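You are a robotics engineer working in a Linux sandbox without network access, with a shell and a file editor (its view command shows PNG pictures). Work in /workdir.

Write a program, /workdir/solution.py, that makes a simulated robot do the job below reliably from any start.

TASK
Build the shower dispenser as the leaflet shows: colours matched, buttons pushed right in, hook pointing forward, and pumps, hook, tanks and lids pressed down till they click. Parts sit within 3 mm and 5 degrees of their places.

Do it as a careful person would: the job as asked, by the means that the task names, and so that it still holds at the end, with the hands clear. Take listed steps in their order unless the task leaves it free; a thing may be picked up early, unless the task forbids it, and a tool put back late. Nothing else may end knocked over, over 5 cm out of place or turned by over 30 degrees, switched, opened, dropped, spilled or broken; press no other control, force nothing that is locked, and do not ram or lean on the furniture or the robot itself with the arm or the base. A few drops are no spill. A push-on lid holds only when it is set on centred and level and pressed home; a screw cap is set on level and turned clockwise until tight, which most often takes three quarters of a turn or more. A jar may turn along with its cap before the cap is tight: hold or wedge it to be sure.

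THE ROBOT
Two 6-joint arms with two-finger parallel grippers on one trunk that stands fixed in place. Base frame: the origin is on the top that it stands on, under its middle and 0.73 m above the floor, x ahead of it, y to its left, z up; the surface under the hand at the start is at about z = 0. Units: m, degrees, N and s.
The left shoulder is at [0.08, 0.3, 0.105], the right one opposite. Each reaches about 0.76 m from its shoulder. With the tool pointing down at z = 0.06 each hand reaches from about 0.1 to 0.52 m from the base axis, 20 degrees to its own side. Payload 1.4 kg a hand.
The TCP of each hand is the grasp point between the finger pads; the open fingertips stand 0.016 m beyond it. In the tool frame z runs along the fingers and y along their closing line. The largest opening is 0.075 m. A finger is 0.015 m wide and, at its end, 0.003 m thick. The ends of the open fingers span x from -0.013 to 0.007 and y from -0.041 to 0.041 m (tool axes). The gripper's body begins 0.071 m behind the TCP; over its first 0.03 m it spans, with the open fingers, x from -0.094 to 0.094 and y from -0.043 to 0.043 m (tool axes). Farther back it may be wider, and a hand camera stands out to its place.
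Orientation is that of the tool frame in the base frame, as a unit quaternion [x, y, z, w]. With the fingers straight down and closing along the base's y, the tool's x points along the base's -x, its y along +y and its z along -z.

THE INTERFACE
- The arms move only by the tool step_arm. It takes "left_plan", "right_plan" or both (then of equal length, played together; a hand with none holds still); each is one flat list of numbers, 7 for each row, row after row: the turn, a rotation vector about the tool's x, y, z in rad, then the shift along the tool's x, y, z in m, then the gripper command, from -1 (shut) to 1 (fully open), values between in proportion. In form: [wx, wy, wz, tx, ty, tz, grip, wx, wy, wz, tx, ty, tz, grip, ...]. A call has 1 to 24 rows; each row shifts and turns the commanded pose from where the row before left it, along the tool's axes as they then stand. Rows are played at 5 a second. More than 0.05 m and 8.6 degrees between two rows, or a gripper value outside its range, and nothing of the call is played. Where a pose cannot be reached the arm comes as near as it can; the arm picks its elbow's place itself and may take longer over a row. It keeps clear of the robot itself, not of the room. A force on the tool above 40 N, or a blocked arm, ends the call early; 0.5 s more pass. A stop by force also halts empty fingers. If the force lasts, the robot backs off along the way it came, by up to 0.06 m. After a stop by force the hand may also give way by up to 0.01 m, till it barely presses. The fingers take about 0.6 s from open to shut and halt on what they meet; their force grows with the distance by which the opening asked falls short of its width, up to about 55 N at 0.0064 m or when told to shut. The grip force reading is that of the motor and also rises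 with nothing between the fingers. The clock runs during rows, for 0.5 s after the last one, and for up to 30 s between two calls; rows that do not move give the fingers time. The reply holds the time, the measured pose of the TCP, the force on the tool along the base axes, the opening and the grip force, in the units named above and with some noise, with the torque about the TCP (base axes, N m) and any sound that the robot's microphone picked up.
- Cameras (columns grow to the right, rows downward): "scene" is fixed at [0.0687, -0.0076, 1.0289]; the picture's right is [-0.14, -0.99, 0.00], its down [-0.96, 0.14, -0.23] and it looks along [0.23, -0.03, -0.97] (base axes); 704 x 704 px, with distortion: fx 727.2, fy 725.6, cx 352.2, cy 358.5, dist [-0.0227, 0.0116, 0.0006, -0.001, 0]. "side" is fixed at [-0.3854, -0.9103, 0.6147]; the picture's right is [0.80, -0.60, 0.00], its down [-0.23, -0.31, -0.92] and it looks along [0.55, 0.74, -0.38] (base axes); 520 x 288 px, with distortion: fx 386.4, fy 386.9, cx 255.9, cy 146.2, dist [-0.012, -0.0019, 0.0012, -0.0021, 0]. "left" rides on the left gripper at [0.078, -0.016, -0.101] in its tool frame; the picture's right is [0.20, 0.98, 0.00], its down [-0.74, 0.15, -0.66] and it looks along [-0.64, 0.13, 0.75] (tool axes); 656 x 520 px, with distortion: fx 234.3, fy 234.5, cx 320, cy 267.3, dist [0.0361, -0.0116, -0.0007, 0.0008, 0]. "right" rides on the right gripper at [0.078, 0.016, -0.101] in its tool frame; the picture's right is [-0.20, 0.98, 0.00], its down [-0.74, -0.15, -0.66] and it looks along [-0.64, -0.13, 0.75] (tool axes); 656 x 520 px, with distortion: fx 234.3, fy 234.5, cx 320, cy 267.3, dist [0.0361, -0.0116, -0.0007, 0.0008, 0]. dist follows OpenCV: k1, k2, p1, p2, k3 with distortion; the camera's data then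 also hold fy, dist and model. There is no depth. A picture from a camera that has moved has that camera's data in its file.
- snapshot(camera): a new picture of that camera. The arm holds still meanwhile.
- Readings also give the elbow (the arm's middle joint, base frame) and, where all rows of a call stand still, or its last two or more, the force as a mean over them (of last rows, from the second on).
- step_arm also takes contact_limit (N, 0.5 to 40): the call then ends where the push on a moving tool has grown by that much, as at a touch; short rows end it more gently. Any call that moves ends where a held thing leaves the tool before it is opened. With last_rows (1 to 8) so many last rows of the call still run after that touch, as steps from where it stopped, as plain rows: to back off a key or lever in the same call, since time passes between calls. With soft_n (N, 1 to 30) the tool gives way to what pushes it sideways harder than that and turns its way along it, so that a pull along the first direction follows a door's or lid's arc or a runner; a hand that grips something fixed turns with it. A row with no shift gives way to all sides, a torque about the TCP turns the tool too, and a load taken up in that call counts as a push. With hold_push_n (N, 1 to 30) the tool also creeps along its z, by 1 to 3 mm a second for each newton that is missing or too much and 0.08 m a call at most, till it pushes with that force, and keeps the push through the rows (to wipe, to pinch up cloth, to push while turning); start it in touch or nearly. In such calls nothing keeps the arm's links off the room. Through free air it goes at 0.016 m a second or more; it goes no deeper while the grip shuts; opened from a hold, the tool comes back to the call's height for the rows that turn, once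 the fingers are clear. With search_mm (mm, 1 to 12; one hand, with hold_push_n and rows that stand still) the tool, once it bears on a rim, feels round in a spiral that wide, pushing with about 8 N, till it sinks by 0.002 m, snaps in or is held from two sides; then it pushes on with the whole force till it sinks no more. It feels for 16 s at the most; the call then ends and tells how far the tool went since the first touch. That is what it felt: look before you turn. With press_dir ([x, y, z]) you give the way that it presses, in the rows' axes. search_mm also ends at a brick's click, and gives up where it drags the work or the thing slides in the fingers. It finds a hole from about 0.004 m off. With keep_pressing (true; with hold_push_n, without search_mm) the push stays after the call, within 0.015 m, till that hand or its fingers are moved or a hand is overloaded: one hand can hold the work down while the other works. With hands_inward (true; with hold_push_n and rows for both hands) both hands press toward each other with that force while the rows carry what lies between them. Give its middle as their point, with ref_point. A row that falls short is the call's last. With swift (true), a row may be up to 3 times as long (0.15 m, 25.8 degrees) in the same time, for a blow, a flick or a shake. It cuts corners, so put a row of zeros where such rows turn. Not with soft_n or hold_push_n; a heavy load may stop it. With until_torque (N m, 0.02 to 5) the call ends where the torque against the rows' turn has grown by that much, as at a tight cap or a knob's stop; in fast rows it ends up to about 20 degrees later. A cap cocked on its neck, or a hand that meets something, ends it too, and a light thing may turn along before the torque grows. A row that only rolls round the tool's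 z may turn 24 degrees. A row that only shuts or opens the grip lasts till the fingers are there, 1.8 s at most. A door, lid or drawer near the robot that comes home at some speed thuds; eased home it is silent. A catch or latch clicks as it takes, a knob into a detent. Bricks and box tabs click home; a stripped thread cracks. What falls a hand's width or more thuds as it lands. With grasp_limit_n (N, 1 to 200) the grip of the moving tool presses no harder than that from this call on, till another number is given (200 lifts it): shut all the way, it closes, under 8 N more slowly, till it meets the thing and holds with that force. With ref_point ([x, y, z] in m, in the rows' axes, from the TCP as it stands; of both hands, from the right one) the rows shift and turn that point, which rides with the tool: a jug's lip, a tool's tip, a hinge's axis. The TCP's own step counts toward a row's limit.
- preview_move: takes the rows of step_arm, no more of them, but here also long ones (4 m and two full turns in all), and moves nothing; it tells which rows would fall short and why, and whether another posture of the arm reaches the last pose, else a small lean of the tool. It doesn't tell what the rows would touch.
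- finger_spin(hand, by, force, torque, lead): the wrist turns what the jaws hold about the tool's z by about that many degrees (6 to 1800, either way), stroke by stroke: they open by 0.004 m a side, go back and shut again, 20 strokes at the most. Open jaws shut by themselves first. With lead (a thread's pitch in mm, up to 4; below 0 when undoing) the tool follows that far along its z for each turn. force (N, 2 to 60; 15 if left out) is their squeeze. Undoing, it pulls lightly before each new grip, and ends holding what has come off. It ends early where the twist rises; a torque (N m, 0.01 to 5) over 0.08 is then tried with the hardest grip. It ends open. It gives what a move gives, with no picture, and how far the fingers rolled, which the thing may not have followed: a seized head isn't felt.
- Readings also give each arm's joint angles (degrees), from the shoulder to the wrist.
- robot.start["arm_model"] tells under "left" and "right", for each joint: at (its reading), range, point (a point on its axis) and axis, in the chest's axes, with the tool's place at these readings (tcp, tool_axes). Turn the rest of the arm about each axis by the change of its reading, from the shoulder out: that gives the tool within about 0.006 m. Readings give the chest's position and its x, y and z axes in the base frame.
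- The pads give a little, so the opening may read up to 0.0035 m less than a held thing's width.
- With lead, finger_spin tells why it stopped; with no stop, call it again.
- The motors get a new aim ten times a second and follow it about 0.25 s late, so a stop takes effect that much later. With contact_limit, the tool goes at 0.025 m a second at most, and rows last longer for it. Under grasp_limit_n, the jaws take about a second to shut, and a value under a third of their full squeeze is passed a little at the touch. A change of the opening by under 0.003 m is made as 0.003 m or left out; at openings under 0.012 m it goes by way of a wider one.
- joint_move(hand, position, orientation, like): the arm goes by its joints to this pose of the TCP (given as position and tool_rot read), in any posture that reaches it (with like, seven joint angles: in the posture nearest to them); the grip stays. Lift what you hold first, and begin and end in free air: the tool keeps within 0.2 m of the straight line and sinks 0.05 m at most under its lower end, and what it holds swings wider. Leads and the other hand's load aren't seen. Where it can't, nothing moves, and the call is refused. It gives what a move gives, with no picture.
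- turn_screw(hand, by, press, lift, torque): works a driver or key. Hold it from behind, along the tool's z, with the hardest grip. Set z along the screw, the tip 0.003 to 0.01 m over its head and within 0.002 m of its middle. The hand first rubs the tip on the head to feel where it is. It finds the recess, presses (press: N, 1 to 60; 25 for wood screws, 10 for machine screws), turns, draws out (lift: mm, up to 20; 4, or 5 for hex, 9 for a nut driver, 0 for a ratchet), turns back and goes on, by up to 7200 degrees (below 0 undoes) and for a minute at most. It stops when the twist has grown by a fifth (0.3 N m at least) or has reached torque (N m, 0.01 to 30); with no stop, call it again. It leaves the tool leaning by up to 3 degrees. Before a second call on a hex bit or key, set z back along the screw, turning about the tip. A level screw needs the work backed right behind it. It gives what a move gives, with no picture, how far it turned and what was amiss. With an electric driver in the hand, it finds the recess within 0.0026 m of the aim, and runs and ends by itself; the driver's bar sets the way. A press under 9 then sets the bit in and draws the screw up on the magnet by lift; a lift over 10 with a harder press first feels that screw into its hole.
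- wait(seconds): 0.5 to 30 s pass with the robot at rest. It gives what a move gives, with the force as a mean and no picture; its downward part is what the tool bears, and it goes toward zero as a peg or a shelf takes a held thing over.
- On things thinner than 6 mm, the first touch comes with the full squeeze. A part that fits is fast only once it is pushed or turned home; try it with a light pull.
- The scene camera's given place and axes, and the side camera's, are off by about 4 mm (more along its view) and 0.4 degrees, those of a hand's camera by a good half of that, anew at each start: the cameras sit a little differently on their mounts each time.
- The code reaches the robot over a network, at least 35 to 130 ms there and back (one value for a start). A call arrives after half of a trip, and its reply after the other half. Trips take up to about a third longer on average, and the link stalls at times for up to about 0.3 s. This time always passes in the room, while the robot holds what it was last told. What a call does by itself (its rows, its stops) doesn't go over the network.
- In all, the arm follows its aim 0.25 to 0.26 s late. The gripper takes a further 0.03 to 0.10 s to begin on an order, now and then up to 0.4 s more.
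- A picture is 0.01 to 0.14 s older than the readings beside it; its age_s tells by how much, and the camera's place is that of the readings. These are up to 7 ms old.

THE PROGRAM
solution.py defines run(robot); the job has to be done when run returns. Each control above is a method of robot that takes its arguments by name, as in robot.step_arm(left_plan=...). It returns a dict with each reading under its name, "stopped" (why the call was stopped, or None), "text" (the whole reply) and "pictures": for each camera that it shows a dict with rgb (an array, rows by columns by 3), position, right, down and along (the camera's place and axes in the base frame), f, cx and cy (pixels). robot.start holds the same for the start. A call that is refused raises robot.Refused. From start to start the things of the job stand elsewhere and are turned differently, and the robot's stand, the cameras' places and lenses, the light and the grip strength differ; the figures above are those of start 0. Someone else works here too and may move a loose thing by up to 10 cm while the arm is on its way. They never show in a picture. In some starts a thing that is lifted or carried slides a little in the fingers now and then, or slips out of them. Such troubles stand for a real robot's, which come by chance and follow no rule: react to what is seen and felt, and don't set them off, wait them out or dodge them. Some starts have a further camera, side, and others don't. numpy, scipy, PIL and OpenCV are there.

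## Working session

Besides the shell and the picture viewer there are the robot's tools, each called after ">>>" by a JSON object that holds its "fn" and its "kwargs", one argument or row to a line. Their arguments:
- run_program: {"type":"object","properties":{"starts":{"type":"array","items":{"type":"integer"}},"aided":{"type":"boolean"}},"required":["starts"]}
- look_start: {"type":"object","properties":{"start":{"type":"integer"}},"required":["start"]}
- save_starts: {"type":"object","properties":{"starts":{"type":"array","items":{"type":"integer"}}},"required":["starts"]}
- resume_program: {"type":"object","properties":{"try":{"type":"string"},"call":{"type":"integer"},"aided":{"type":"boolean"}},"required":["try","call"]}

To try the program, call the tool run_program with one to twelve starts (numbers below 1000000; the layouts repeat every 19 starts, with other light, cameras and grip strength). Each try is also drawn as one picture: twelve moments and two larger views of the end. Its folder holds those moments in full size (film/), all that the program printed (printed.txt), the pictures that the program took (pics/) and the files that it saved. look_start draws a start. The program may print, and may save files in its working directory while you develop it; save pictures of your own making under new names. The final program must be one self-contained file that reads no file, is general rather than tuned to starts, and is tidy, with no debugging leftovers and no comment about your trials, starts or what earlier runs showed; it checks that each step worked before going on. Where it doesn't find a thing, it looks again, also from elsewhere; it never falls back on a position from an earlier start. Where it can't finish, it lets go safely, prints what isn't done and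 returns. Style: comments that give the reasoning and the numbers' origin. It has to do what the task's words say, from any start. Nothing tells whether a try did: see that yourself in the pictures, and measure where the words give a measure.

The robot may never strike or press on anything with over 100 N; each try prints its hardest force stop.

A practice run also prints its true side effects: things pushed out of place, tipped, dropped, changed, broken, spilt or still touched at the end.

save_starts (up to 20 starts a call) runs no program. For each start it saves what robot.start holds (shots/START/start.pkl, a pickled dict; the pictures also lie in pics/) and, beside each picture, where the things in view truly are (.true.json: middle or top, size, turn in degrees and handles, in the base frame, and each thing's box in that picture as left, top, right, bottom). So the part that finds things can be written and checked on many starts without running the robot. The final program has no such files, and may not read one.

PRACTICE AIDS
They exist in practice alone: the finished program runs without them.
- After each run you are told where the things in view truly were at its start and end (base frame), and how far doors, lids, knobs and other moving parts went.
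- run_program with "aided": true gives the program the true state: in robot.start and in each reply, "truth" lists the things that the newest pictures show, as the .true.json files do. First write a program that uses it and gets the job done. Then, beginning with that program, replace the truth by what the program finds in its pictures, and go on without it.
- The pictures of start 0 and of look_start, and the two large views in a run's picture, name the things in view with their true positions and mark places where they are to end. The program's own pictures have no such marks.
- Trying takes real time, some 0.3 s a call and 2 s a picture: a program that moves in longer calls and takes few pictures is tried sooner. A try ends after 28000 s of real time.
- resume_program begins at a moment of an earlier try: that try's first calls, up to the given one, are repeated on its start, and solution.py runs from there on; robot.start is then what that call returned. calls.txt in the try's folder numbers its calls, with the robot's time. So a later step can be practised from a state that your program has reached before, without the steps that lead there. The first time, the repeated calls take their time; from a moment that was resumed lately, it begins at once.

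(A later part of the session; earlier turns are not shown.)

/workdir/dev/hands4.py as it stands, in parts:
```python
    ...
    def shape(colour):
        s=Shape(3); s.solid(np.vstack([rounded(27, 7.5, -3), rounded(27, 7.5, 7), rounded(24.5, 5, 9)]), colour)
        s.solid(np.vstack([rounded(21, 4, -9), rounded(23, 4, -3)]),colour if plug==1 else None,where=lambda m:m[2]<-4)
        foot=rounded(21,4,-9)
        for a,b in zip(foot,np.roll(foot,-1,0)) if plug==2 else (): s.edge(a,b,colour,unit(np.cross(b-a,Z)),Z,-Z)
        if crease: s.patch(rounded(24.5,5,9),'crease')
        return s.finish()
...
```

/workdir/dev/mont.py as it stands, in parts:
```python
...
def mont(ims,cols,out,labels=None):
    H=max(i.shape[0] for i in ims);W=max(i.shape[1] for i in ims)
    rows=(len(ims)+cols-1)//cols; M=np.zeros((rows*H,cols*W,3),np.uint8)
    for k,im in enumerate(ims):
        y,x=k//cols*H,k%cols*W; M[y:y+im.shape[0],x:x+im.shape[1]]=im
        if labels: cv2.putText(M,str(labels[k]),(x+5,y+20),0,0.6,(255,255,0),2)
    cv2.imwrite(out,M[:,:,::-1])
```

>>> {"fn": "run_program", "kwargs": {
  "starts": [1157,1158,1159,1160,1161,1162,1163,1164,1165,1166,1167,1168],
  "aided": false
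}}

```text
start 1157: the program ran to its end; ended at 1509 s after 649 calls; force stops 0; side effects: none; picture: runs/036_start1157/film.png
truly, at the start (base frame, m): blue push button middle [0.226, -0.283, 0.023], turned -72.0 degrees; pink push button middle [0.237, 0.205, 0.023], turned -90.0 degrees; green push button middle [0.204, 0.301, 0.023], turned 19.0 degrees; pump unit middle [0.432, 0.121, 0.024], turned -31.0 degrees; blue shampoo tank middle [0.377, -0.165, 0.039], turned 81.0 degrees; blue tank lid middle [0.356, 0.353, 0.021], turned 18.0 degrees; pump unit middle [0.293, 0.193, 0.024], turned 159.0 degrees; pink conditioner tank middle [0.441, 0.307, 0.039], turned 19.0 degrees; pink tank lid middle [0.431, -0.303, 0.021], turned -150.0 degrees; pump unit middle [0.452, -0.141, 0.024], turned -14.0 degrees; green body wash tank middle [0.441, 0.191, 0.039], turned -12.0 degrees; green tank lid middle [0.342, -0.275, 0.021], turned -147.0 degrees; flannel hook middle [0.234, -0.165, 0.036], turned -90.0 degrees; small yellow t-shirt middle [0.407, 0.529, 0.028], its own corners (two of the hem, then the upper outer ends) [[0.344, 0.547, 0.002], [0.373, 0.46, 0.002], [0.403, 0.433, 0.001], [0.363, 0.611, 0.001]], the middle of its top edge [0.507, 0.508, 0.002], 20% lying open; brown work board middle [0.322, 0.025, 0.01], turned -90.0 degrees; dispenser body middle [0.318, 0.012, 0.057], turned -90.0 degrees
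truly, at the end (base frame, m): blue push button middle [0.28, 0.089, 0.037], turned 90.0 degrees; pink push button middle [0.28, 0.025, 0.037], turned -90.0 degrees; green push button middle [0.28, -0.039, 0.037], turned -90.0 degrees; pump unit middle [0.325, 0.025, 0.055], turned 175.0 degrees; blue shampoo tank middle [0.325, 0.089, 0.11], turned 89.0 degrees; blue tank lid middle [0.325, 0.089, 0.16], turned 180.0 degrees; pump unit middle [0.325, 0.089, 0.055], turned -155.0 degrees; pink conditioner tank middle [0.325, 0.025, 0.11], turned -180.0 degrees; pink tank lid middle [0.325, 0.025, 0.16], turned -90.0 degrees; pump unit middle [0.325, -0.039, 0.055], turned -157.0 degrees; green body wash tank middle [0.325, -0.039, 0.11], turned -180.0 degrees; green tank lid middle [0.325, -0.039, 0.16], turned -89.0 degrees; flannel hook middle [0.31, -0.085, 0.062], turned -90.0 degrees
Setback: the right arm was stopped (out of reach).
All parts are in their places.

start 1158: the program ran to its end; ended at 1477 s after 646 calls; force stops 0; side effects: none; picture: runs/036_start1158/film.png
truly, at the start (base frame, m): blue push button middle [0.147, -0.228, 0.023], turned 138.0 degrees; pink push button middle [0.206, 0.229, 0.023], turned 164.0 degrees; green push button middle [0.15, 0.329, 0.023], turned -23.0 degrees; pump unit middle [0.434, 0.247, 0.012], turned 0.0 degrees; blue shampoo tank middle [0.355, -0.114, 0.039], turned 136.0 degrees; blue tank lid middle [0.272, 0.38, 0.021], turned -90.0 degrees; pump unit middle [0.34, 0.149, 0.024], turned -162.0 degrees; pink conditioner tank middle [0.355, 0.318, 0.039], turned -22.0 degrees; pink tank lid middle [0.393, -0.239, 0.021], turned 128.0 degrees; pump unit middle [0.427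, -0.171, 0.017], turned -26.0 degrees; green body wash tank middle [0.323, 0.224, 0.039], turned -36.0 degrees; green tank lid middle [0.263, -0.272, 0.021], turned -92.0 degrees; flannel hook middle [0.228, -0.125, 0.02], turned -122.0 degrees; dispenser leaflet middle [0.542, 0.075, 0.133], turned -90.0 degrees; dispenser body middle [0.268, 0.062, 0.057], turned -90.0 degrees; brown work board middle [0.272, 0.075, 0.01], turned -90.0 degrees
truly, at the end (base frame, m): blue push button middle [0.23, 0.139, 0.037], turned -90.0 degrees; pink push button middle [0.23, 0.076, 0.037], turned 90.0 degrees; green push button middle [0.23, 0.012, 0.037], turned 90.0 degrees; pump unit middle [0.275, 0.011, 0.055], turned -59.0 degrees; blue shampoo tank middle [0.275, 0.139, 0.11], turned 91.0 degrees; blue tank lid middle [0.275, 0.139, 0.16], turned 91.0 degrees; pump unit middle [0.275, 0.075, 0.055], turned 170.0 degrees; pink conditioner tank middle [0.275, 0.075, 0.11], turned -180.0 degrees; pink tank lid middle [0.275, 0.075, 0.16], turned -180.0 degrees; pump unit middle [0.275, 0.139, 0.055], turned 180.0 degrees; green body wash tank middle [0.276, 0.011, 0.11], turned -90.0 degrees; green tank lid middle [0.276, 0.011, 0.16], turned -180.0 degrees; flannel hook middle [0.26, -0.035, 0.062], turned -90.0 degrees; small yellow t-shirt middle [0.357, 0.579, 0.028], its own corners (two of the hem, then the upper outer ends) [[0.294, 0.597, 0.002], [0.323, 0.51, 0.002], [0.353, 0.483, 0.001], [0.313, 0.661, 0.001]], the middle of its top edge [0.457, 0.558, 0.002], 20% lying open
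All parts are in their places.

start 1159: the program ran to its end; ended at 1558 s after 682 calls; force stops 0; side effects: none; picture: runs/036_start1159/film.png
truly, at the start (base frame, m): blue push button middle [0.257, -0.278, 0.023], turned 70.0 degrees; pink push button middle [0.255, 0.2, 0.023], turned 135.0 degrees; green push button middle [0.196, 0.261, 0.023], turned 82.0 degrees; pump unit middle [0.488, 0.269, 0.012], turned 53.0 degrees; blue shampoo tank middle [0.366, -0.174, 0.039], turned 85.0 degrees; blue tank lid middle [0.31, 0.34, 0.021], turned -80.0 degrees; pump unit middle [0.336, 0.217, 0.024], turned 64.0 degrees; pink conditioner tank middle [0.412, 0.305, 0.06], turned -90.0 degrees; pink tank lid middle [0.448, -0.261, 0.021], turned -148.0 degrees; pump unit middle [0.356, -0.303, 0.024], turned 158.0 degrees; green body wash tank middle [0.408, 0.168, 0.039], turned 168.0 degrees; green tank lid middle [0.322, -0.25, 0.021], turned -90.0 degrees; flannel hook middle [0.242, -0.149, 0.02], turned -110.0 degrees; small yellow t-shirt middle [0.407, 0.529, 0.028], its own corners (two of the hem, then the upper outer ends) [[0.344, 0.547, 0.002], [0.373, 0.46, 0.002], [0.403, 0.433, 0.001], [0.363, 0.611, 0.001]], the middle of its top edge [0.507, 0.508, 0.002], 20% lying open; brown work board middle [0.322, 0.025, 0.01], turned -90.0 degrees; dispenser body middle [0.318, 0.012, 0.057], turned -90.0 degrees
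truly, at the end (base frame, m): blue push button middle [0.281, 0.089, 0.037], turned -90.0 degrees; pink push button middle [0.281, 0.024, 0.037], turned 90.0 degrees; green push button middle [0.281, -0.039, 0.037], turned 90.0 degrees; pump unit middle [0.326, 0.089, 0.055], turned 172.0 degrees; blue shampoo tank middle [0.326, 0.089, 0.11], turned 89.0 degrees; blue tank lid middle [0.326, 0.089, 0.16], turned -90.0 degrees; pump unit middle [0.326, -0.039, 0.055], turned -167.0 degrees; pink conditioner tank middle [0.326, 0.025, 0.11], turned -180.0 degrees; pink tank lid middle [0.326, 0.025, 0.16], turned -90.0 degrees; pump unit middle [0.326, 0.025, 0.055], turned 170.0 degrees; green body wash tank middle [0.326, -0.039, 0.11], turned -90.0 degrees; green tank lid middle [0.326, -0.039, 0.16], turned 0.0 degrees; flannel hook middle [0.31, -0.086, 0.062], turned -90.0 degrees
All parts are in their places.

start 1160: the program ran to its end; ended at 1506 s after 645 calls; force stops 0; side effects: none; picture: runs/036_start1160/film.png
truly, at the start (base frame, m): blue push button middle [0.226, -0.324, 0.023], turned -95.0 degrees; pink push button middle [0.218, 0.113, 0.023], turned -90.0 degrees; green push button middle [0.252, 0.262, 0.023], turned -32.0 degrees; pump unit middle [0.415, -0.134, 0.024], turned -130.0 degrees; blue shampoo tank middle [0.42, -0.199, 0.039], turned -2.0 degrees; blue tank lid middle [0.322, 0.28, 0.021], turned -90.0 degrees; pump unit middle [0.406, -0.08, 0.024], turned -160.0 degrees; pink conditioner tank middle [0.455, 0.279, 0.039], turned -35.0 degrees; pink tank lid middle [0.352, -0.407, 0.016], turned -162.0 degrees; pump unit middle [0.488, -0.26, 0.012], turned 54.0 degrees; green body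 wash tank middle [0.393, 0.173, 0.039], turned 174.0 degrees; green tank lid middle [0.308, -0.319, 0.021], turned 180.0 degrees; flannel hook middle [0.277, -0.196, 0.02], turned -80.0 degrees; small yellow t-shirt middle [0.407, 0.479, 0.028], its own corners (two of the hem, then the upper outer ends) [[0.344, 0.497, 0.002], [0.373, 0.41, 0.002], [0.403, 0.383, 0.001], [0.363, 0.561, 0.001]], the middle of its top edge [0.507, 0.458, 0.002], 20% lying open; dispenser body middle [0.318, -0.038, 0.057], turned -90.0 degrees; brown work board middle [0.322, -0.025, 0.01], turned -90.0 degrees
truly, at the end (base frame, m): blue push button middle [0.281, 0.039, 0.037], turned 90.0 degrees; pink push button middle [0.28, -0.025, 0.037], turned -90.0 degrees; green push button middle [0.28, -0.089, 0.037], turned -90.0 degrees; blue shampoo tank middle [0.326, 0.039, 0.11], turned 90.0 degrees; blue tank lid middle [0.326, 0.039, 0.16], turned 90.0 degrees; pump unit middle [0.326, 0.039, 0.055], turned -132.0 degrees; pink conditioner tank middle [0.325, -0.025, 0.11], turned -89.0 degrees; pink tank lid middle [0.325, -0.025, 0.16], turned 1.0 degrees; pump unit middle [0.325, -0.025, 0.055], turned 46.0 degrees; green body wash tank middle [0.325, -0.089, 0.11], turned -89.0 degrees; green tank lid middle [0.325, -0.089, 0.16], turned 1.0 degrees; flannel hook middle [0.31, -0.135, 0.062], turned -90.0 degrees
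All parts are in their places.

start 1161: the program ran to its end; ended at 1395 s after 611 calls; force stops 0; side effects: none; picture: runs/036_start1161/film.png
truly, at the start (base frame, m): blue push button middle [0.274, -0.345, 0.019], turned 6.0 degrees; pink push button middle [0.234, 0.187, 0.023], turned -90.0 degrees; green push button middle [0.237, 0.285, 0.023], turned -90.0 degrees; pump unit middle [0.293, 0.221, 0.024], turned -171.0 degrees; blue shampoo tank middle [0.432, -0.167, 0.039], turned -2.0 degrees; blue tank lid middle [0.322, 0.33, 0.021], turned -90.0 degrees; pump unit middle [0.333, 0.265, 0.024], turned -88.0 degrees; pink conditioner tank middle [0.448, 0.263, 0.039], turned -11.0 degrees; pink tank lid middle [0.412, -0.275, 0.021], turned -90.0 degrees; pump unit middle [0.426, -0.351, 0.017], turned -142.0 degrees; green body wash tank middle [0.412, 0.158, 0.039], turned -44.0 degrees; green tank lid middle [0.325, -0.235, 0.021], turned 149.0 degrees; flannel hook middle [0.254, -0.186, 0.02], turned -158.0 degrees; small yellow t-shirt middle [0.407, 0.529, 0.028], its own corners (two of the hem, then the upper outer ends) [[0.344, 0.547, 0.002], [0.373, 0.46, 0.002], [0.403, 0.433, 0.001], [0.363, 0.611, 0.001]], the middle of its top edge [0.507, 0.508, 0.002], 20% lying open; brown work board middle [0.322, 0.025, 0.01], turned -90.0 degrees; dispenser body middle [0.318, 0.012, 0.057], turned -90.0 degrees
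truly, at the end (base frame, m): blue push button middle [0.28, 0.089, 0.037], turned 90.0 degrees; pink push button middle [0.28, 0.025, 0.037], turned -90.0 degrees; green push button middle [0.28, -0.039, 0.037], turned -90.0 degrees; pump unit middle [0.325, 0.025, 0.055], turned -170.0 degrees; blue shampoo tank middle [0.325, 0.089, 0.11], turned 90.0 degrees; blue tank lid middle [0.325, 0.089, 0.16], turned 90.0 degrees; pump unit middle [0.325, -0.039, 0.055], turned 178.0 degrees; pink conditioner tank middle [0.325, 0.025, 0.11], turned -90.0 degrees; pink tank lid middle [0.325, 0.025, 0.16], turned 0.0 degrees; pump unit middle [0.325, 0.089, 0.055], turned 153.0 degrees; green body wash tank middle [0.325, -0.039, 0.11], turned -90.0 degrees; green tank lid middle [0.325, -0.039, 0.16], turned 91.0 degrees; flannel hook middle [0.309, -0.085, 0.062], turned -90.0 degrees
All parts are in their places.

start 1162: the program ran to its end; ended at 1816 s after 770 calls; force stops 0; side effects: none; picture: runs/036_start1162/film.png
truly, at the start (base frame, m): blue push button middle [0.226, -0.241, 0.023], turned -123.0 degrees; pink push button middle [0.277, 0.244, 0.023], turned 51.0 degrees; green push button middle [0.198, 0.365, 0.023], turned -33.0 degrees; pump unit middle [0.45, 0.158, 0.024], turned 148.0 degrees; blue shampoo tank middle [0.412, -0.125, 0.06], turned -90.0 degrees; blue tank lid middle [0.305, 0.404, 0.021], turned 13.0 degrees; pump unit middle [0.477, 0.294, 0.017], turned 23.0 degrees; pink conditioner tank middle [0.445, 0.368, 0.039], turned 40.0 degrees; pink tank lid middle [0.451, -0.293, 0.018], turned 179.0 degrees; pump unit middle [0.347, -0.276, 0.024], turned 133.0 degrees; green body wash tank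 middle [0.369, 0.285, 0.039], turned 175.0 degrees; green tank lid middle [0.335, -0.153, 0.021], turned -134.0 degrees; flannel hook middle [0.235, -0.136, 0.02], turned 91.0 degrees; dispenser body middle [0.318, 0.062, 0.057], turned -90.0 degrees; brown work board middle [0.322, 0.075, 0.01], turned -90.0 degrees; dispenser leaflet middle [0.592, 0.058, 0.133], turned -91.0 degrees
truly, at the end (base frame, m): blue push button middle [0.28, 0.139, 0.037], turned -90.0 degrees; pink push button middle [0.281, 0.075, 0.037], turned 90.0 degrees; green push button middle [0.281, 0.011, 0.037], turned 90.0 degrees; pump unit middle [0.326, 0.012, 0.055], turned 154.0 degrees; blue shampoo tank middle [0.325, 0.14, 0.11], turned -90.0 degrees; blue tank lid middle [0.325, 0.14, 0.16], turned -179.0 degrees; pump unit middle [0.326, 0.076, 0.055], turned 150.0 degrees; pink conditioner tank middle [0.326, 0.076, 0.11], turned -90.0 degrees; pink tank lid middle [0.326, 0.076, 0.16], turned 0.0 degrees; pump unit middle [0.325, 0.14, 0.055], turned -154.0 degrees; green body wash tank middle [0.326, 0.012, 0.11], turned 180.0 degrees; green tank lid middle [0.326, 0.012, 0.16], turned -180.0 degrees; flannel hook middle [0.31, -0.035, 0.062], turned -90.0 degrees
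Setback: the pink button has shifted in the fingers.
All parts are in their places.

start 1163: the program ran to its end; ended at 1375 s after 596 calls; force stops 0; side effects: none; picture: runs/036_start1163/film.png
truly, at the start (base frame, m): blue push button middle [0.237, -0.235, 0.023], turned -90.0 degrees; pink push button middle [0.237, 0.148, 0.023], turned 145.0 degrees; green push button middle [0.223, 0.231, 0.023], turned 12.0 degrees; pump unit middle [0.343, 0.172, 0.024], turned -130.0 degrees; blue shampoo tank middle [0.412, -0.175, 0.06], turned -90.0 degrees; blue tank lid middle [0.322, 0.33, 0.021], turned -90.0 degrees; pump unit middle [0.472, 0.328, 0.018], turned 26.0 degrees; pink conditioner tank middle [0.406, 0.328, 0.039], turned -82.0 degrees; pink tank lid middle [0.439, -0.302, 0.021], turned -179.0 degrees; pump unit middle [0.462, -0.115, 0.024], turned -93.0 degrees; green body wash tank middle [0.446, 0.207, 0.039], turned 9.0 degrees; green tank lid middle [0.33, -0.272, 0.021], turned -78.0 degrees; flannel hook middle [0.267, -0.168, 0.02], turned -72.0 degrees; small yellow t-shirt middle [0.407, 0.529, 0.028], its own corners (two of the hem, then the upper outer ends) [[0.344, 0.547, 0.002], [0.373, 0.46, 0.002], [0.403, 0.433, 0.001], [0.363, 0.611, 0.001]], the middle of its top edge [0.507, 0.508, 0.002], 20% lying open; brown work board middle [0.322, 0.025, 0.01], turned -90.0 degrees; dispenser body middle [0.318, 0.012, 0.057], turned -90.0 degrees
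truly, at the end (base frame, m): blue push button middle [0.28, 0.089, 0.037], turned -90.0 degrees; pink push button middle [0.28, 0.025, 0.037], turned 90.0 degrees; green push button middle [0.28, -0.038, 0.037], turned 90.0 degrees; pump unit middle [0.325, 0.089, 0.055], turned -161.0 degrees; blue shampoo tank middle [0.325, 0.089, 0.11], turned -90.0 degrees; blue tank lid middle [0.325, 0.089, 0.16], turned 91.0 degrees; pump unit middle [0.325, -0.039, 0.055], turned 169.0 degrees; pink conditioner tank middle [0.325, 0.025, 0.11], turned -180.0 degrees; pink tank lid middle [0.325, 0.025, 0.16], turned -90.0 degrees; pump unit middle [0.325, 0.025, 0.055], turned -124.0 degrees; green body wash tank middle [0.325, -0.039, 0.11], turned -90.0 degrees; green tank lid middle [0.325, -0.039, 0.16], turned 90.0 degrees; flannel hook middle [0.309, -0.085, 0.062], turned -91.0 degrees
All parts are in their places.

start 1164: the program ran to its end; ended at 1399 s after 599 calls; force stops 0; side effects: none; picture: runs/036_start1164/film.png
truly, at the start (base frame, m): blue push button middle [0.186, -0.42, 0.023], turned -8.0 degrees; pink push button middle [0.227, 0.078, 0.023], turned 151.0 degrees; green push button middle [0.237, 0.185, 0.023], turned -90.0 degrees; pump unit middle [0.474, 0.017, 0.018], turned 42.0 degrees; blue shampoo tank middle [0.401, -0.286, 0.039], turned -94.0 degrees; blue tank lid middle [0.309, 0.22, 0.021], turned 88.0 degrees; pump unit middle [0.438, -0.135, 0.024], turned -129.0 degrees; pink conditioner tank middle [0.434, 0.187, 0.039], turned -82.0 degrees; pink tank lid middle [0.398, -0.418, 0.021], turned 116.0 degrees; pump unit middle [0.322, -0.265, 0.035], turned -90.0 degrees; green body wash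 tank middle [0.412, 0.105, 0.06], turned -90.0 degrees; green tank lid middle [0.322, -0.35, 0.021], turned -90.0 degrees; flannel hook middle [0.276, -0.257, 0.02], turned 73.0 degrees; small yellow t-shirt middle [0.407, 0.429, 0.028], its own corners (two of the hem, then the upper outer ends) [[0.344, 0.447, 0.002], [0.373, 0.36, 0.002], [0.403, 0.333, 0.001], [0.363, 0.511, 0.001]], the middle of its top edge [0.507, 0.408, 0.002], 20% lying open; dispenser body middle [0.318, -0.088, 0.057], turned -90.0 degrees; brown work board middle [0.322, -0.075, 0.01], turned -90.0 degrees
truly, at the end (base frame, m): blue push button middle [0.28, -0.012, 0.037], turned 90.0 degrees; pink push button middle [0.28, -0.076, 0.037], turned 90.0 degrees; green push button middle [0.28, -0.139, 0.037], turned -90.0 degrees; pump unit middle [0.325, -0.139, 0.055], turned -140.0 degrees; blue shampoo tank middle [0.325, -0.011, 0.11], turned -180.0 degrees; blue tank lid middle [0.325, -0.011, 0.16], turned 0.0 degrees; pump unit middle [0.325, -0.011, 0.055], turned -154.0 degrees; pink conditioner tank middle [0.325, -0.075, 0.11], turned -89.0 degrees; pink tank lid middle [0.325, -0.075, 0.16], turned -89.0 degrees; pump unit middle [0.325, -0.075, 0.055], turned 150.0 degrees; green body wash tank middle [0.325, -0.139, 0.11], turned -90.0 degrees; green tank lid middle [0.325, -0.139, 0.16], turned 91.0 degrees; flannel hook middle [0.309, -0.186, 0.062], turned -90.0 degrees
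All parts are in their places.

start 1165: the program ran to its end; ended at 1507 s after 629 calls; force stops 0; side effects: none; picture: runs/036_start1165/film.png
truly, at the start (base frame, m): blue push button middle [0.149, -0.266, 0.023], turned -117.0 degrees; pink push button middle [0.163, 0.201, 0.023], turned 29.0 degrees; green push button middle [0.163, 0.308, 0.023], turned -176.0 degrees; pump unit middle [0.355, -0.025, 0.024], turned -114.0 degrees; blue shampoo tank middle [0.321, -0.106, 0.039], turned 154.0 degrees; blue tank lid middle [0.238, 0.404, 0.021], turned 87.0 degrees; pump unit middle [0.273, 0.243, 0.024], turned 128.0 degrees; pink conditioner tank middle [0.344, 0.363, 0.039], turned 99.0 degrees; pink tank lid middle [0.359, -0.2, 0.021], turned 93.0 degrees; pump unit middle [0.285, -0.284, 0.024], turned -157.0 degrees; green body wash tank middle [0.356, 0.21, 0.039], turned -70.0 degrees; green tank lid middle [0.272, -0.2, 0.021], turned -90.0 degrees; flannel hook middle [0.184, -0.115, 0.036], turned -90.0 degrees; dispenser leaflet middle [0.535, 0.166, 0.133], turned -90.0 degrees; brown work board middle [0.272, 0.075, 0.01], turned -90.0 degrees; dispenser body middle [0.268, 0.062, 0.057], turned -90.0 degrees
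truly, at the end (base frame, m): blue push button middle [0.23, 0.139, 0.037], turned 90.0 degrees; pink push button middle [0.23, 0.075, 0.037], turned -90.0 degrees; green push button middle [0.23, 0.011, 0.037], turned -90.0 degrees; pump unit middle [0.275, 0.011, 0.055], turned -171.0 degrees; blue shampoo tank middle [0.275, 0.139, 0.11], turned 90.0 degrees; blue tank lid middle [0.275, 0.139, 0.16], turned -89.0 degrees; pump unit middle [0.275, 0.139, 0.055], turned 171.0 degrees; pink conditioner tank middle [0.275, 0.075, 0.11], turned 180.0 degrees; pink tank lid middle [0.275, 0.075, 0.16], turned 179.0 degrees; pump unit middle [0.275, 0.075, 0.055], turned -150.0 degrees; green body wash tank middle [0.275, 0.011, 0.11], turned 0.0 degrees; green tank lid middle [0.275, 0.011, 0.16], turned -180.0 degrees; flannel hook middle [0.26, -0.036, 0.062], turned -90.0 degrees; small yellow t-shirt middle [0.357, 0.579, 0.028], its own corners (two of the hem, then the upper outer ends) [[0.294, 0.597, 0.002], [0.323, 0.51, 0.002], [0.353, 0.483, 0.001], [0.313, 0.661, 0.001]], the middle of its top edge [0.457, 0.558, 0.002], 20% lying open
Setback: the right arm was stopped (out of reach).
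All parts are in their places.

start 1166: the program ran to its end; ended at 1505 s after 652 calls; force stops 0; side effects: none; picture: runs/036_start1166/film.png
truly, at the start (base frame, m): blue push button middle [0.218, -0.228, 0.023], turned 78.0 degrees; pink push button middle [0.224, 0.147, 0.023], turned 32.0 degrees; green push button middle [0.233, 0.264, 0.023], turned 169.0 degrees; pump unit middle [0.414, 0.294, 0.024], turned -14.0 degrees; blue shampoo tank middle [0.384, -0.152, 0.039], turned 161.0 degrees; blue tank lid middle [0.323, 0.344, 0.021], turned 140.0 degrees; pump unit middle [0.498, 0.352, 0.012], turned -127.0 degrees; pink conditioner tank middle [0.435, 0.224, 0.039], turned -68.0 degrees; pink tank lid middle [0.331, -0.238, 0.021], turned -111.0 degrees; pump unit middle [0.433, -0.291, 0.024], turned 158.0 degrees; green body wash tank middle [0.445, 0.142, 0.039], turned 118.0 degrees; green tank lid middle [0.296, -0.354, 0.016], turned -49.0 degrees; flannel hook middle [0.223, -0.16, 0.02], turned 35.0 degrees; small yellow t-shirt middle [0.407, 0.529, 0.028], its own corners (two of the hem, then the upper outer ends) [[0.344, 0.547, 0.002], [0.373, 0.46, 0.002], [0.403, 0.433, 0.001], [0.363, 0.611, 0.001]], the middle of its top edge [0.507, 0.508, 0.002], 20% lying open; brown work board middle [0.322, 0.025, 0.01], turned -90.0 degrees; dispenser body middle [0.318, 0.012, 0.057], turned -90.0 degrees
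truly, at the end (base frame, m): blue push button middle [0.281, 0.089, 0.037], turned -90.0 degrees; pink push button middle [0.28, 0.025, 0.037], turned 90.0 degrees; green push button middle [0.28, -0.039, 0.037], turned 90.0 degrees; pump unit middle [0.326, 0.089, 0.055], turned -166.0 degrees; blue shampoo tank middle [0.326, 0.089, 0.11], turned 90.0 degrees; blue tank lid middle [0.326, 0.089, 0.16], turned 90.0 degrees; pump unit middle [0.325, 0.025, 0.055], turned -59.0 degrees; pink conditioner tank middle [0.325, 0.025, 0.11], turned -91.0 degrees; pink tank lid middle [0.325, 0.025, 0.16], turned -90.0 degrees; pump unit middle [0.325, -0.039, 0.055], turned -173.0 degrees; green body wash tank middle [0.325, -0.039, 0.11], turned -89.0 degrees; green tank lid middle [0.325, -0.039, 0.16], turned 0.0 degrees; flannel hook middle [0.31, -0.085, 0.062], turned -90.0 degrees
Setback: the pink button is not where it was.
All parts are in their places.

start 1167: the program ran to its end; ended at 1730 s after 795 calls; force stops 0; side effects: none; picture: runs/036_start1167/film.png
truly, at the start (base frame, m): blue push button middle [0.241, -0.373, 0.023], turned -62.0 degrees; pink push button middle [0.251, 0.079, 0.023], turned 75.0 degrees; green push button middle [0.237, 0.185, 0.023], turned -90.0 degrees; pump unit middle [0.55, 0.166, 0.012], turned 18.0 degrees; blue shampoo tank middle [0.341, -0.27, 0.039], turned -41.0 degrees; blue tank lid middle [0.312, 0.252, 0.021], turned -91.0 degrees; pump unit middle [0.453, 0.226, 0.024], turned 145.0 degrees; pink conditioner tank middle [0.387, 0.177, 0.039], turned -179.0 degrees; pink tank lid middle [0.383, -0.446, 0.017], turned 10.0 degrees; pump unit middle [0.432, -0.21, 0.024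], turned 143.0 degrees; green body wash tank middle [0.406, 0.059, 0.039], turned -82.0 degrees; green tank lid middle [0.322, -0.35, 0.021], turned -90.0 degrees; flannel hook middle [0.215, -0.238, 0.02], turned -96.0 degrees; small yellow t-shirt middle [0.407, 0.429, 0.028], its own corners (two of the hem, then the upper outer ends) [[0.344, 0.447, 0.002], [0.373, 0.36, 0.002], [0.403, 0.333, 0.001], [0.363, 0.511, 0.001]], the middle of its top edge [0.507, 0.408, 0.002], 20% lying open; dispenser body middle [0.318, -0.088, 0.057], turned -90.0 degrees; brown work board middle [0.322, -0.075, 0.01], turned -90.0 degrees
truly, at the end (base frame, m): blue push button middle [0.281, -0.01, 0.037], turned -90.0 degrees; pink push button middle [0.281, -0.075, 0.037], turned 90.0 degrees; green push button middle [0.28, -0.138, 0.037], turned -90.0 degrees; pump unit middle [0.326, -0.138, 0.055], turned -173.0 degrees; blue shampoo tank middle [0.326, -0.01, 0.11], turned 90.0 degrees; blue tank lid middle [0.326, -0.01, 0.16], turned -90.0 degrees; pump unit middle [0.326, -0.01, 0.055], turned -174.0 degrees; pink conditioner tank middle [0.326, -0.074, 0.11], turned 180.0 degrees; pink tank lid middle [0.326, -0.074, 0.16], turned 180.0 degrees; pump unit middle [0.326, -0.074, 0.055], turned -176.0 degrees; green body wash tank middle [0.326, -0.138, 0.11], turned -90.0 degrees; green tank lid middle [0.326, -0.138, 0.16], turned -91.0 degrees; flannel hook middle [0.31, -0.185, 0.062], turned -90.0 degrees
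Setback: the pink lid does not go into its seat.
All parts are in their places.

start 1168: the program ran to its end; ended at 1821 s after 759 calls; force stops 0; side effects: none; picture: runs/036_start1168/film.png
truly, at the start (base frame, m): blue push button middle [0.173, -0.226, 0.023], turned 159.0 degrees; pink push button middle [0.221, 0.253, 0.023], turned 29.0 degrees; green push button middle [0.172, 0.327, 0.023], turned 121.0 degrees; pump unit middle [0.34, 0.186, 0.024], turned -88.0 degrees; blue shampoo tank middle [0.381, -0.113, 0.039], turned 2.0 degrees; blue tank lid middle [0.272, 0.38, 0.021], turned -90.0 degrees; pump unit middle [0.436, 0.32, 0.012], turned -43.0 degrees; pink conditioner tank middle [0.362, 0.355, 0.06], turned -90.0 degrees; pink tank lid middle [0.37, -0.281, 0.021], turned -18.0 degrees; pump unit middle [0.307, -0.115, 0.024], turned 52.0 degrees; green body wash tank middle [0.288, 0.308, 0.039], turned 173.0 degrees; green tank lid middle [0.265, -0.255, 0.021], turned -5.0 degrees; flannel hook middle [0.19, -0.091, 0.02], turned -38.0 degrees; dispenser leaflet middle [0.545, 0.074, 0.133], turned -89.0 degrees; brown work board middle [0.272, 0.075, 0.01], turned -90.0 degrees; dispenser body middle [0.268, 0.062, 0.057], turned -90.0 degrees
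truly, at the end (base frame, m): blue push button middle [0.231, 0.139, 0.037], turned -90.0 degrees; pink push button middle [0.231, 0.075, 0.037], turned -90.0 degrees; green push button middle [0.231, 0.011, 0.037], turned -90.0 degrees; pump unit middle [0.276, 0.076, 0.055], turned -172.0 degrees; blue shampoo tank middle [0.276, 0.14, 0.11], turned 90.0 degrees; blue tank lid middle [0.276, 0.14, 0.16], turned 91.0 degrees; pump unit middle [0.276, 0.012, 0.055], turned 174.0 degrees; pink conditioner tank middle [0.276, 0.076, 0.11], turned 180.0 degrees; pink tank lid middle [0.276, 0.076, 0.16], turned 90.0 degrees; pump unit middle [0.276, 0.14, 0.055], turned -109.0 degrees; green body wash tank middle [0.276, 0.012, 0.11], turned -89.0 degrees; green tank lid middle [0.276, 0.012, 0.16], turned -90.0 degrees; flannel hook middle [0.26, -0.035, 0.062], turned -90.0 degrees; small yellow t-shirt middle [0.357, 0.579, 0.028], its own corners (two of the hem, then the upper outer ends) [[0.294, 0.597, 0.002], [0.323, 0.51, 0.002], [0.353, 0.483, 0.001], [0.313, 0.661, 0.001]], the middle of its top edge [0.457, 0.558, 0.002], 20% lying open
truly, parts that move: teal gift box inner wall turns from 90 (shut) to 0 (open) degrees: -0 at the start, -0 to -0 on the way, -0 at the end
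Setback: there is no way to take the pump.
All parts are in their places.
```

```bash
cd /workdir; grep -n "twins\|^TANK\|^LID\|^BUTTON\|^PUMP\|^HOOK" -A1 src/e_kit.py | head -70; ls runs/036_start1160/film; cat dev/mont.py
```

```text
17:    twins:  the turns that leave it the same
18-    rests:  how it can lie, each with the turn about z after which that repeats, and a cost
--
30:    def __init__(self, name, shape, boxes, twins, rests, grips, seat, way, travel, entries, stays, slack):
31:        self.name, self.shape, self.twins, self.rests = name, shape, twins, rests
32-        self.corners = shape(COLOURS[0]).corners
--
49:                    known = np.vstack([known, twins @ grasp])
50-        self.grasps, self.widths, self.costs = (np.array(column) for column in zip(*holds))
--
61:        ups = np.array([rest[2, :3] @ twin[:3, :3].T for rest, *_ in self.rests for twin in self.twins])
62-        best = (ups @ pose[2, :3]).argmax()
63:        return ups[best], self.rests[best // len(self.twins)][2]
64-
--
74:PUMP = Kind("pump", lambda _: pump_shape(), [([-12, -12, -23], [12, 12, 23])], turns(24),
75-            rests=[(ON_BACK, 360, 0), (UPRIGHT, 1, 0)],
--
78:BUTTON = Kind("button", button_shape, [([-19, -18, -11], [19, 18, 11])], FLIPS,
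79-              rests=[(UPRIGHT, 180, 0), (ON_BACK, 180, 0.1), (ON_LEFT, 180, 0.1)],
--
84:HOOK = Kind("hook", lambda _: hook_shape(),
85-            [([-12, -8, -22], [12, 8, 22]), ([-33, -3, 9], [-12, 3, 15]), ([-37, -3, 9], [-28, 3, 25])],
--
94:TANK = Kind("tank", tank_shape, [([-27, -27, -47.5], [27, 27, 47.5])], turns(4),
95-            rests=[(ON_BACK, 360, 0), (UPRIGHT, 90, 0), (UPSIDE_DOWN, 90, 0.1)],
--
100:LID = Kind("lid", lid_shape, [([-27, -27, -9], [27, 27, 9])], turns(4),
101-           rests=[(UPRIGHT, 90, 0), (UPSIDE_DOWN, 90, np.inf), (ON_BACK, 360, 6)],
00_0s.png
01_51s.png
02_106s.png
03_188s.png
04_295s.png
05_456s.png
06_676s.png
07_827s.png
08_1009s.png
09_1193s.png
10_1337s.png
11_1506s.png
import pickle,cv2,numpy as np,sys
def mont(ims,cols,out,labels=None):
    H=max(i.shape[0] for i in ims);W=max(i.shape[1] for i in ims)
    rows=(len(ims)+cols-1)//cols; M=np.zeros((rows*H,cols*W,3),np.uint8)
    for k,im in enumerate(ims):
        y,x=k//cols*H,k%cols*W; M[y:y+im.shape[0],x:x+im.shape[1]]=im
        if labels: cv2.putText(M,str(labels[k]),(x+5,y+20),0,0.6,(255,255,0),2)
    cv2.imwrite(out,M[:,:,::-1])
```

View /workdir/runs/036_start1160/film.png

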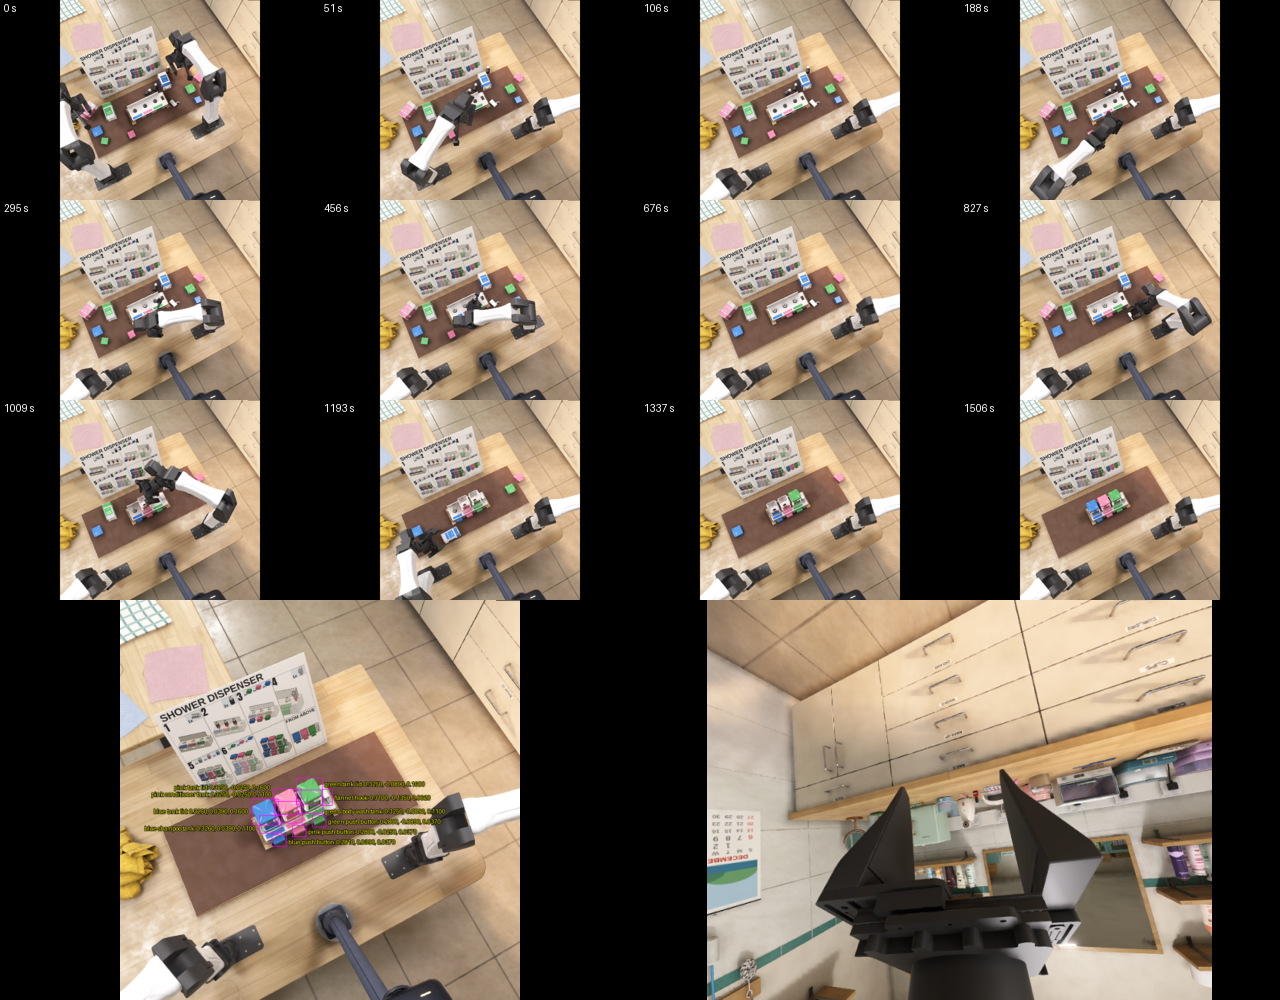

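```bash
cd /workdir/dev; python3 - <<'E'
import cv2,glob,numpy as np
from mont import mont
ims=[];lab=[]
def crop(f,c=None,r=110):
    im=cv2.imread(f)[:,:,::-1]; 
    if c is None:
        h=cv2.cvtColor(np.ascontiguousarray(im),cv2.COLOR_RGB2HSV)
        m=((h[...,0]>100)&(h[...,0]<116)&(h[...,1]>120)&(h[...,2]>130)).astype(np.uint8)
        m[:120]=0;m[-120:]=0;m[:,:120]=0;m[:,-120:]=0
        n,l,st,ce=cv2.connectedComponentsWithStats(m); c=ce[1+st[1:,4].argmax()]
    x,y=np.clip(np.array(c)-r,0,np.array(im.shape[1::-1])-2*r).astype(int)
    return cv2.resize(im[y:y+2*r,x:x+2*r],(330,330),interpolation=cv2.INTER_CUBIC)
for s in range(1157,1169):
    f=sorted(glob.glob('../runs/036_start%d/film/*.png'%s))[-1]; ims.append(crop(f,r=130)); lab.append(s)
mont(ims,4,'/tmp/ends.png',lab)
cv2.imwrite('/tmp/p1160.png',cv2.resize(cv2.imread('../runs/036_start1160/film/06_676s.png')[290:450,200:420],None,fx=4,fy=4,interpolation=cv2.INTER_CUBIC))
E
cd ..; for s in 1157 1165 1168 1167 1162 1166; do grep -c . runs/036_start$s/calls.txt; done; grep -h -i "reach\|leant\|stopp" runs/036_*/calls.txt | head
```

```text
649
629
759
795
770
652
```

View /tmp/ends.png

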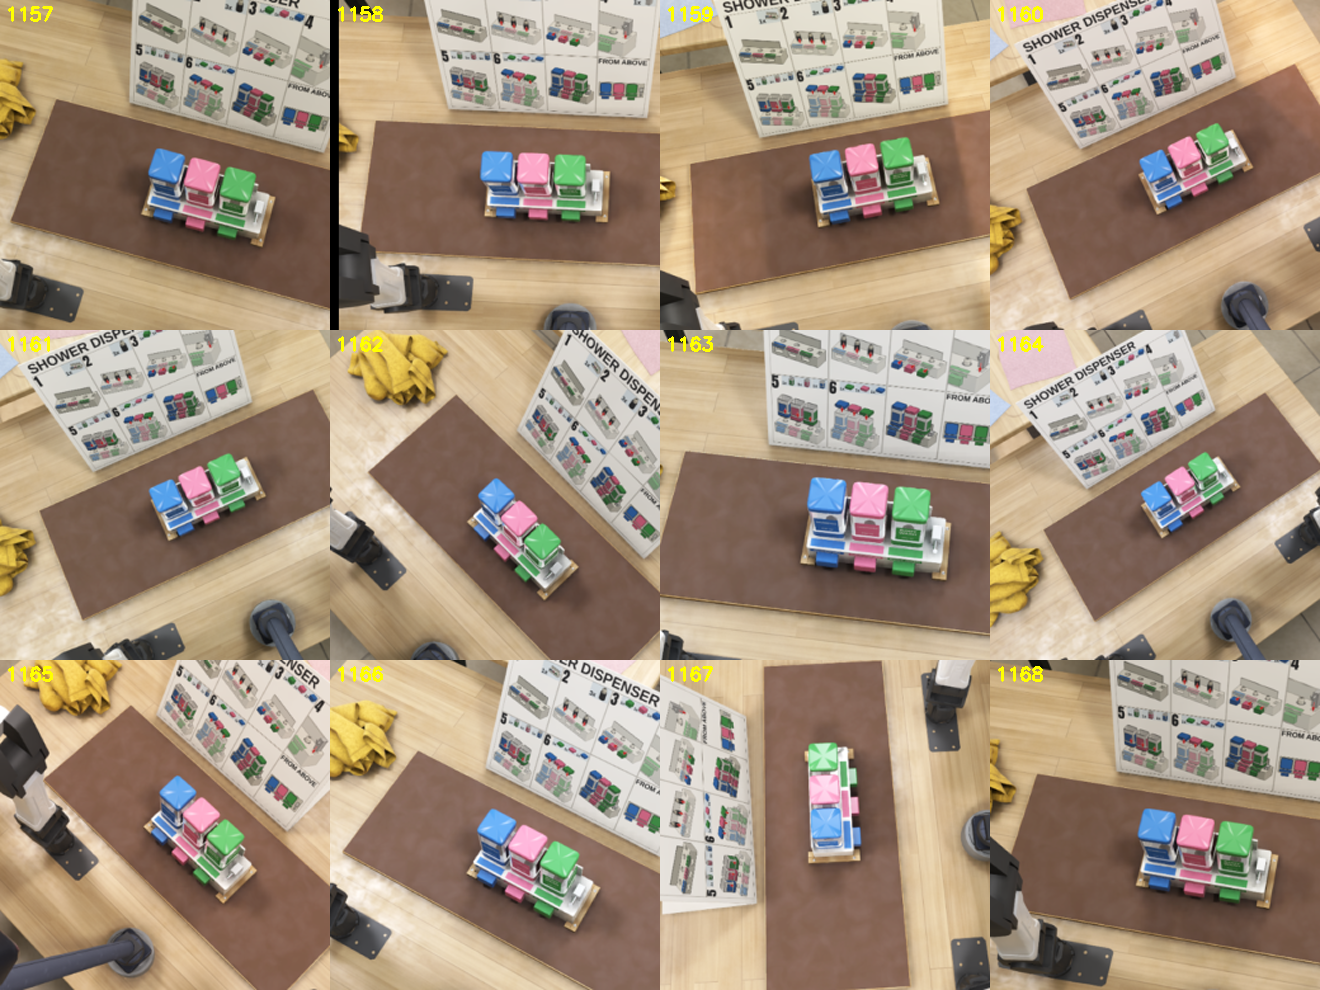

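View /tmp/p1160.png

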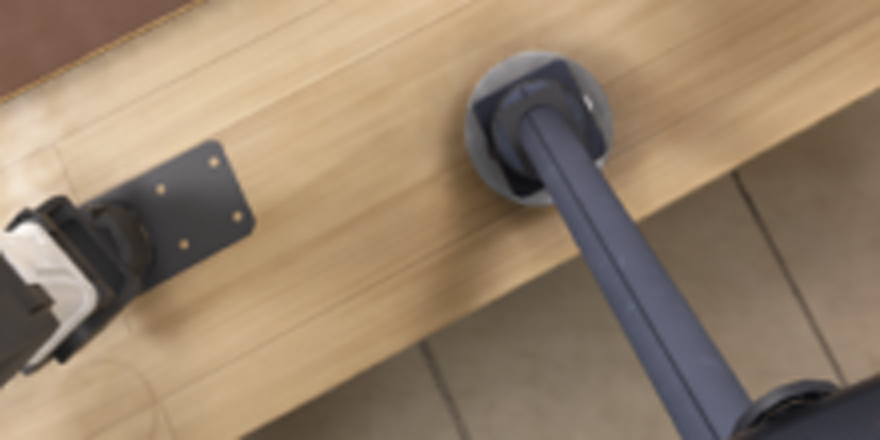

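```bash
cd /workdir; ls runs/036_start1160/pics | grep png | tr '\n' ' ' | cut -c1-1500; echo; awk '$2>640 && $2<700 && $4=="snapshot"' runs/036_start1160/calls.txt; python3 - <<'E'
import cv2,glob,numpy as np
im=cv2.imread('/workdir/runs/036_start1160/film/06_676s.png'); print(im.shape)
h,w=im.shape[:2]; c=im[int(.38*h):int(.68*h),int(.28*w):int(.62*w)]
cv2.imwrite('/tmp/p1160.png',cv2.resize(c,None,fx=5,fy=5,interpolation=cv2.INTER_CUBIC))
E
```

```text
000_left.png 000_right.png 000_scene.png 000_side.png 009_scene.png 013_left.png 016_left.png 020_left.png 027_left.png 034_right.png 037_right.png 043_right.png 047_right.png 051_scene.png 052_scene.png 056_right.png 063_right.png 067_right.png 080_left.png 086_left.png 089_left.png 093_left.png 096_left.png 105_right.png 116_scene.png 119_right.png 125_right.png 129_right.png 139_left.png 145_left.png 148_left.png 150_left.png 154_left.png 157_left.png 161_left.png 172_scene.png 175_right.png 182_right.png 184_right.png 191_right.png 198_right.png 201_right.png 204_right.png 208_right.png 213_right.png 217_right.png 229_scene.png 232_left.png 237_left.png 239_left.png 246_left.png 250_left.png 253_left.png 257_left.png 267_left.png 271_scene.png 275_right.png 281_right.png 284_right.png 294_right.png 298_right.png 303_right.png 313_right.png 316_scene.png 318_right.png 324_right.png 327_right.png 334_right.png 341_right.png 343_right.png 347_right.png 351_right.png 355_right.png 364_right.png 367_scene.png 370_right.png 377_right.png 380_right.png 388_right.png 394_right.png 396_right.png 402_right.png 405_right.png 409_right.png 413_right.png 423_scene.png 426_left.png 431_left.png 434_left.png 445_right.png 452_right.png 455_right.png 460_right.png 463_right.png 468_right.png 479_right.png 482_scene.png 486_right.png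 492_right.png 495_right.png 499_right.png 502_right.png 507_right.png 519_right.png 522_scene.png 525_right.png 531_right.png 534_right.png 544_left.png 551_

259 640.5 s snapshot
263 649.0 s snapshot
273 666.0 s snapshot
276 676.2 s snapshot
278 683.6 s snapshot
284 694.9 s snapshot
(400, 640, 3)
```

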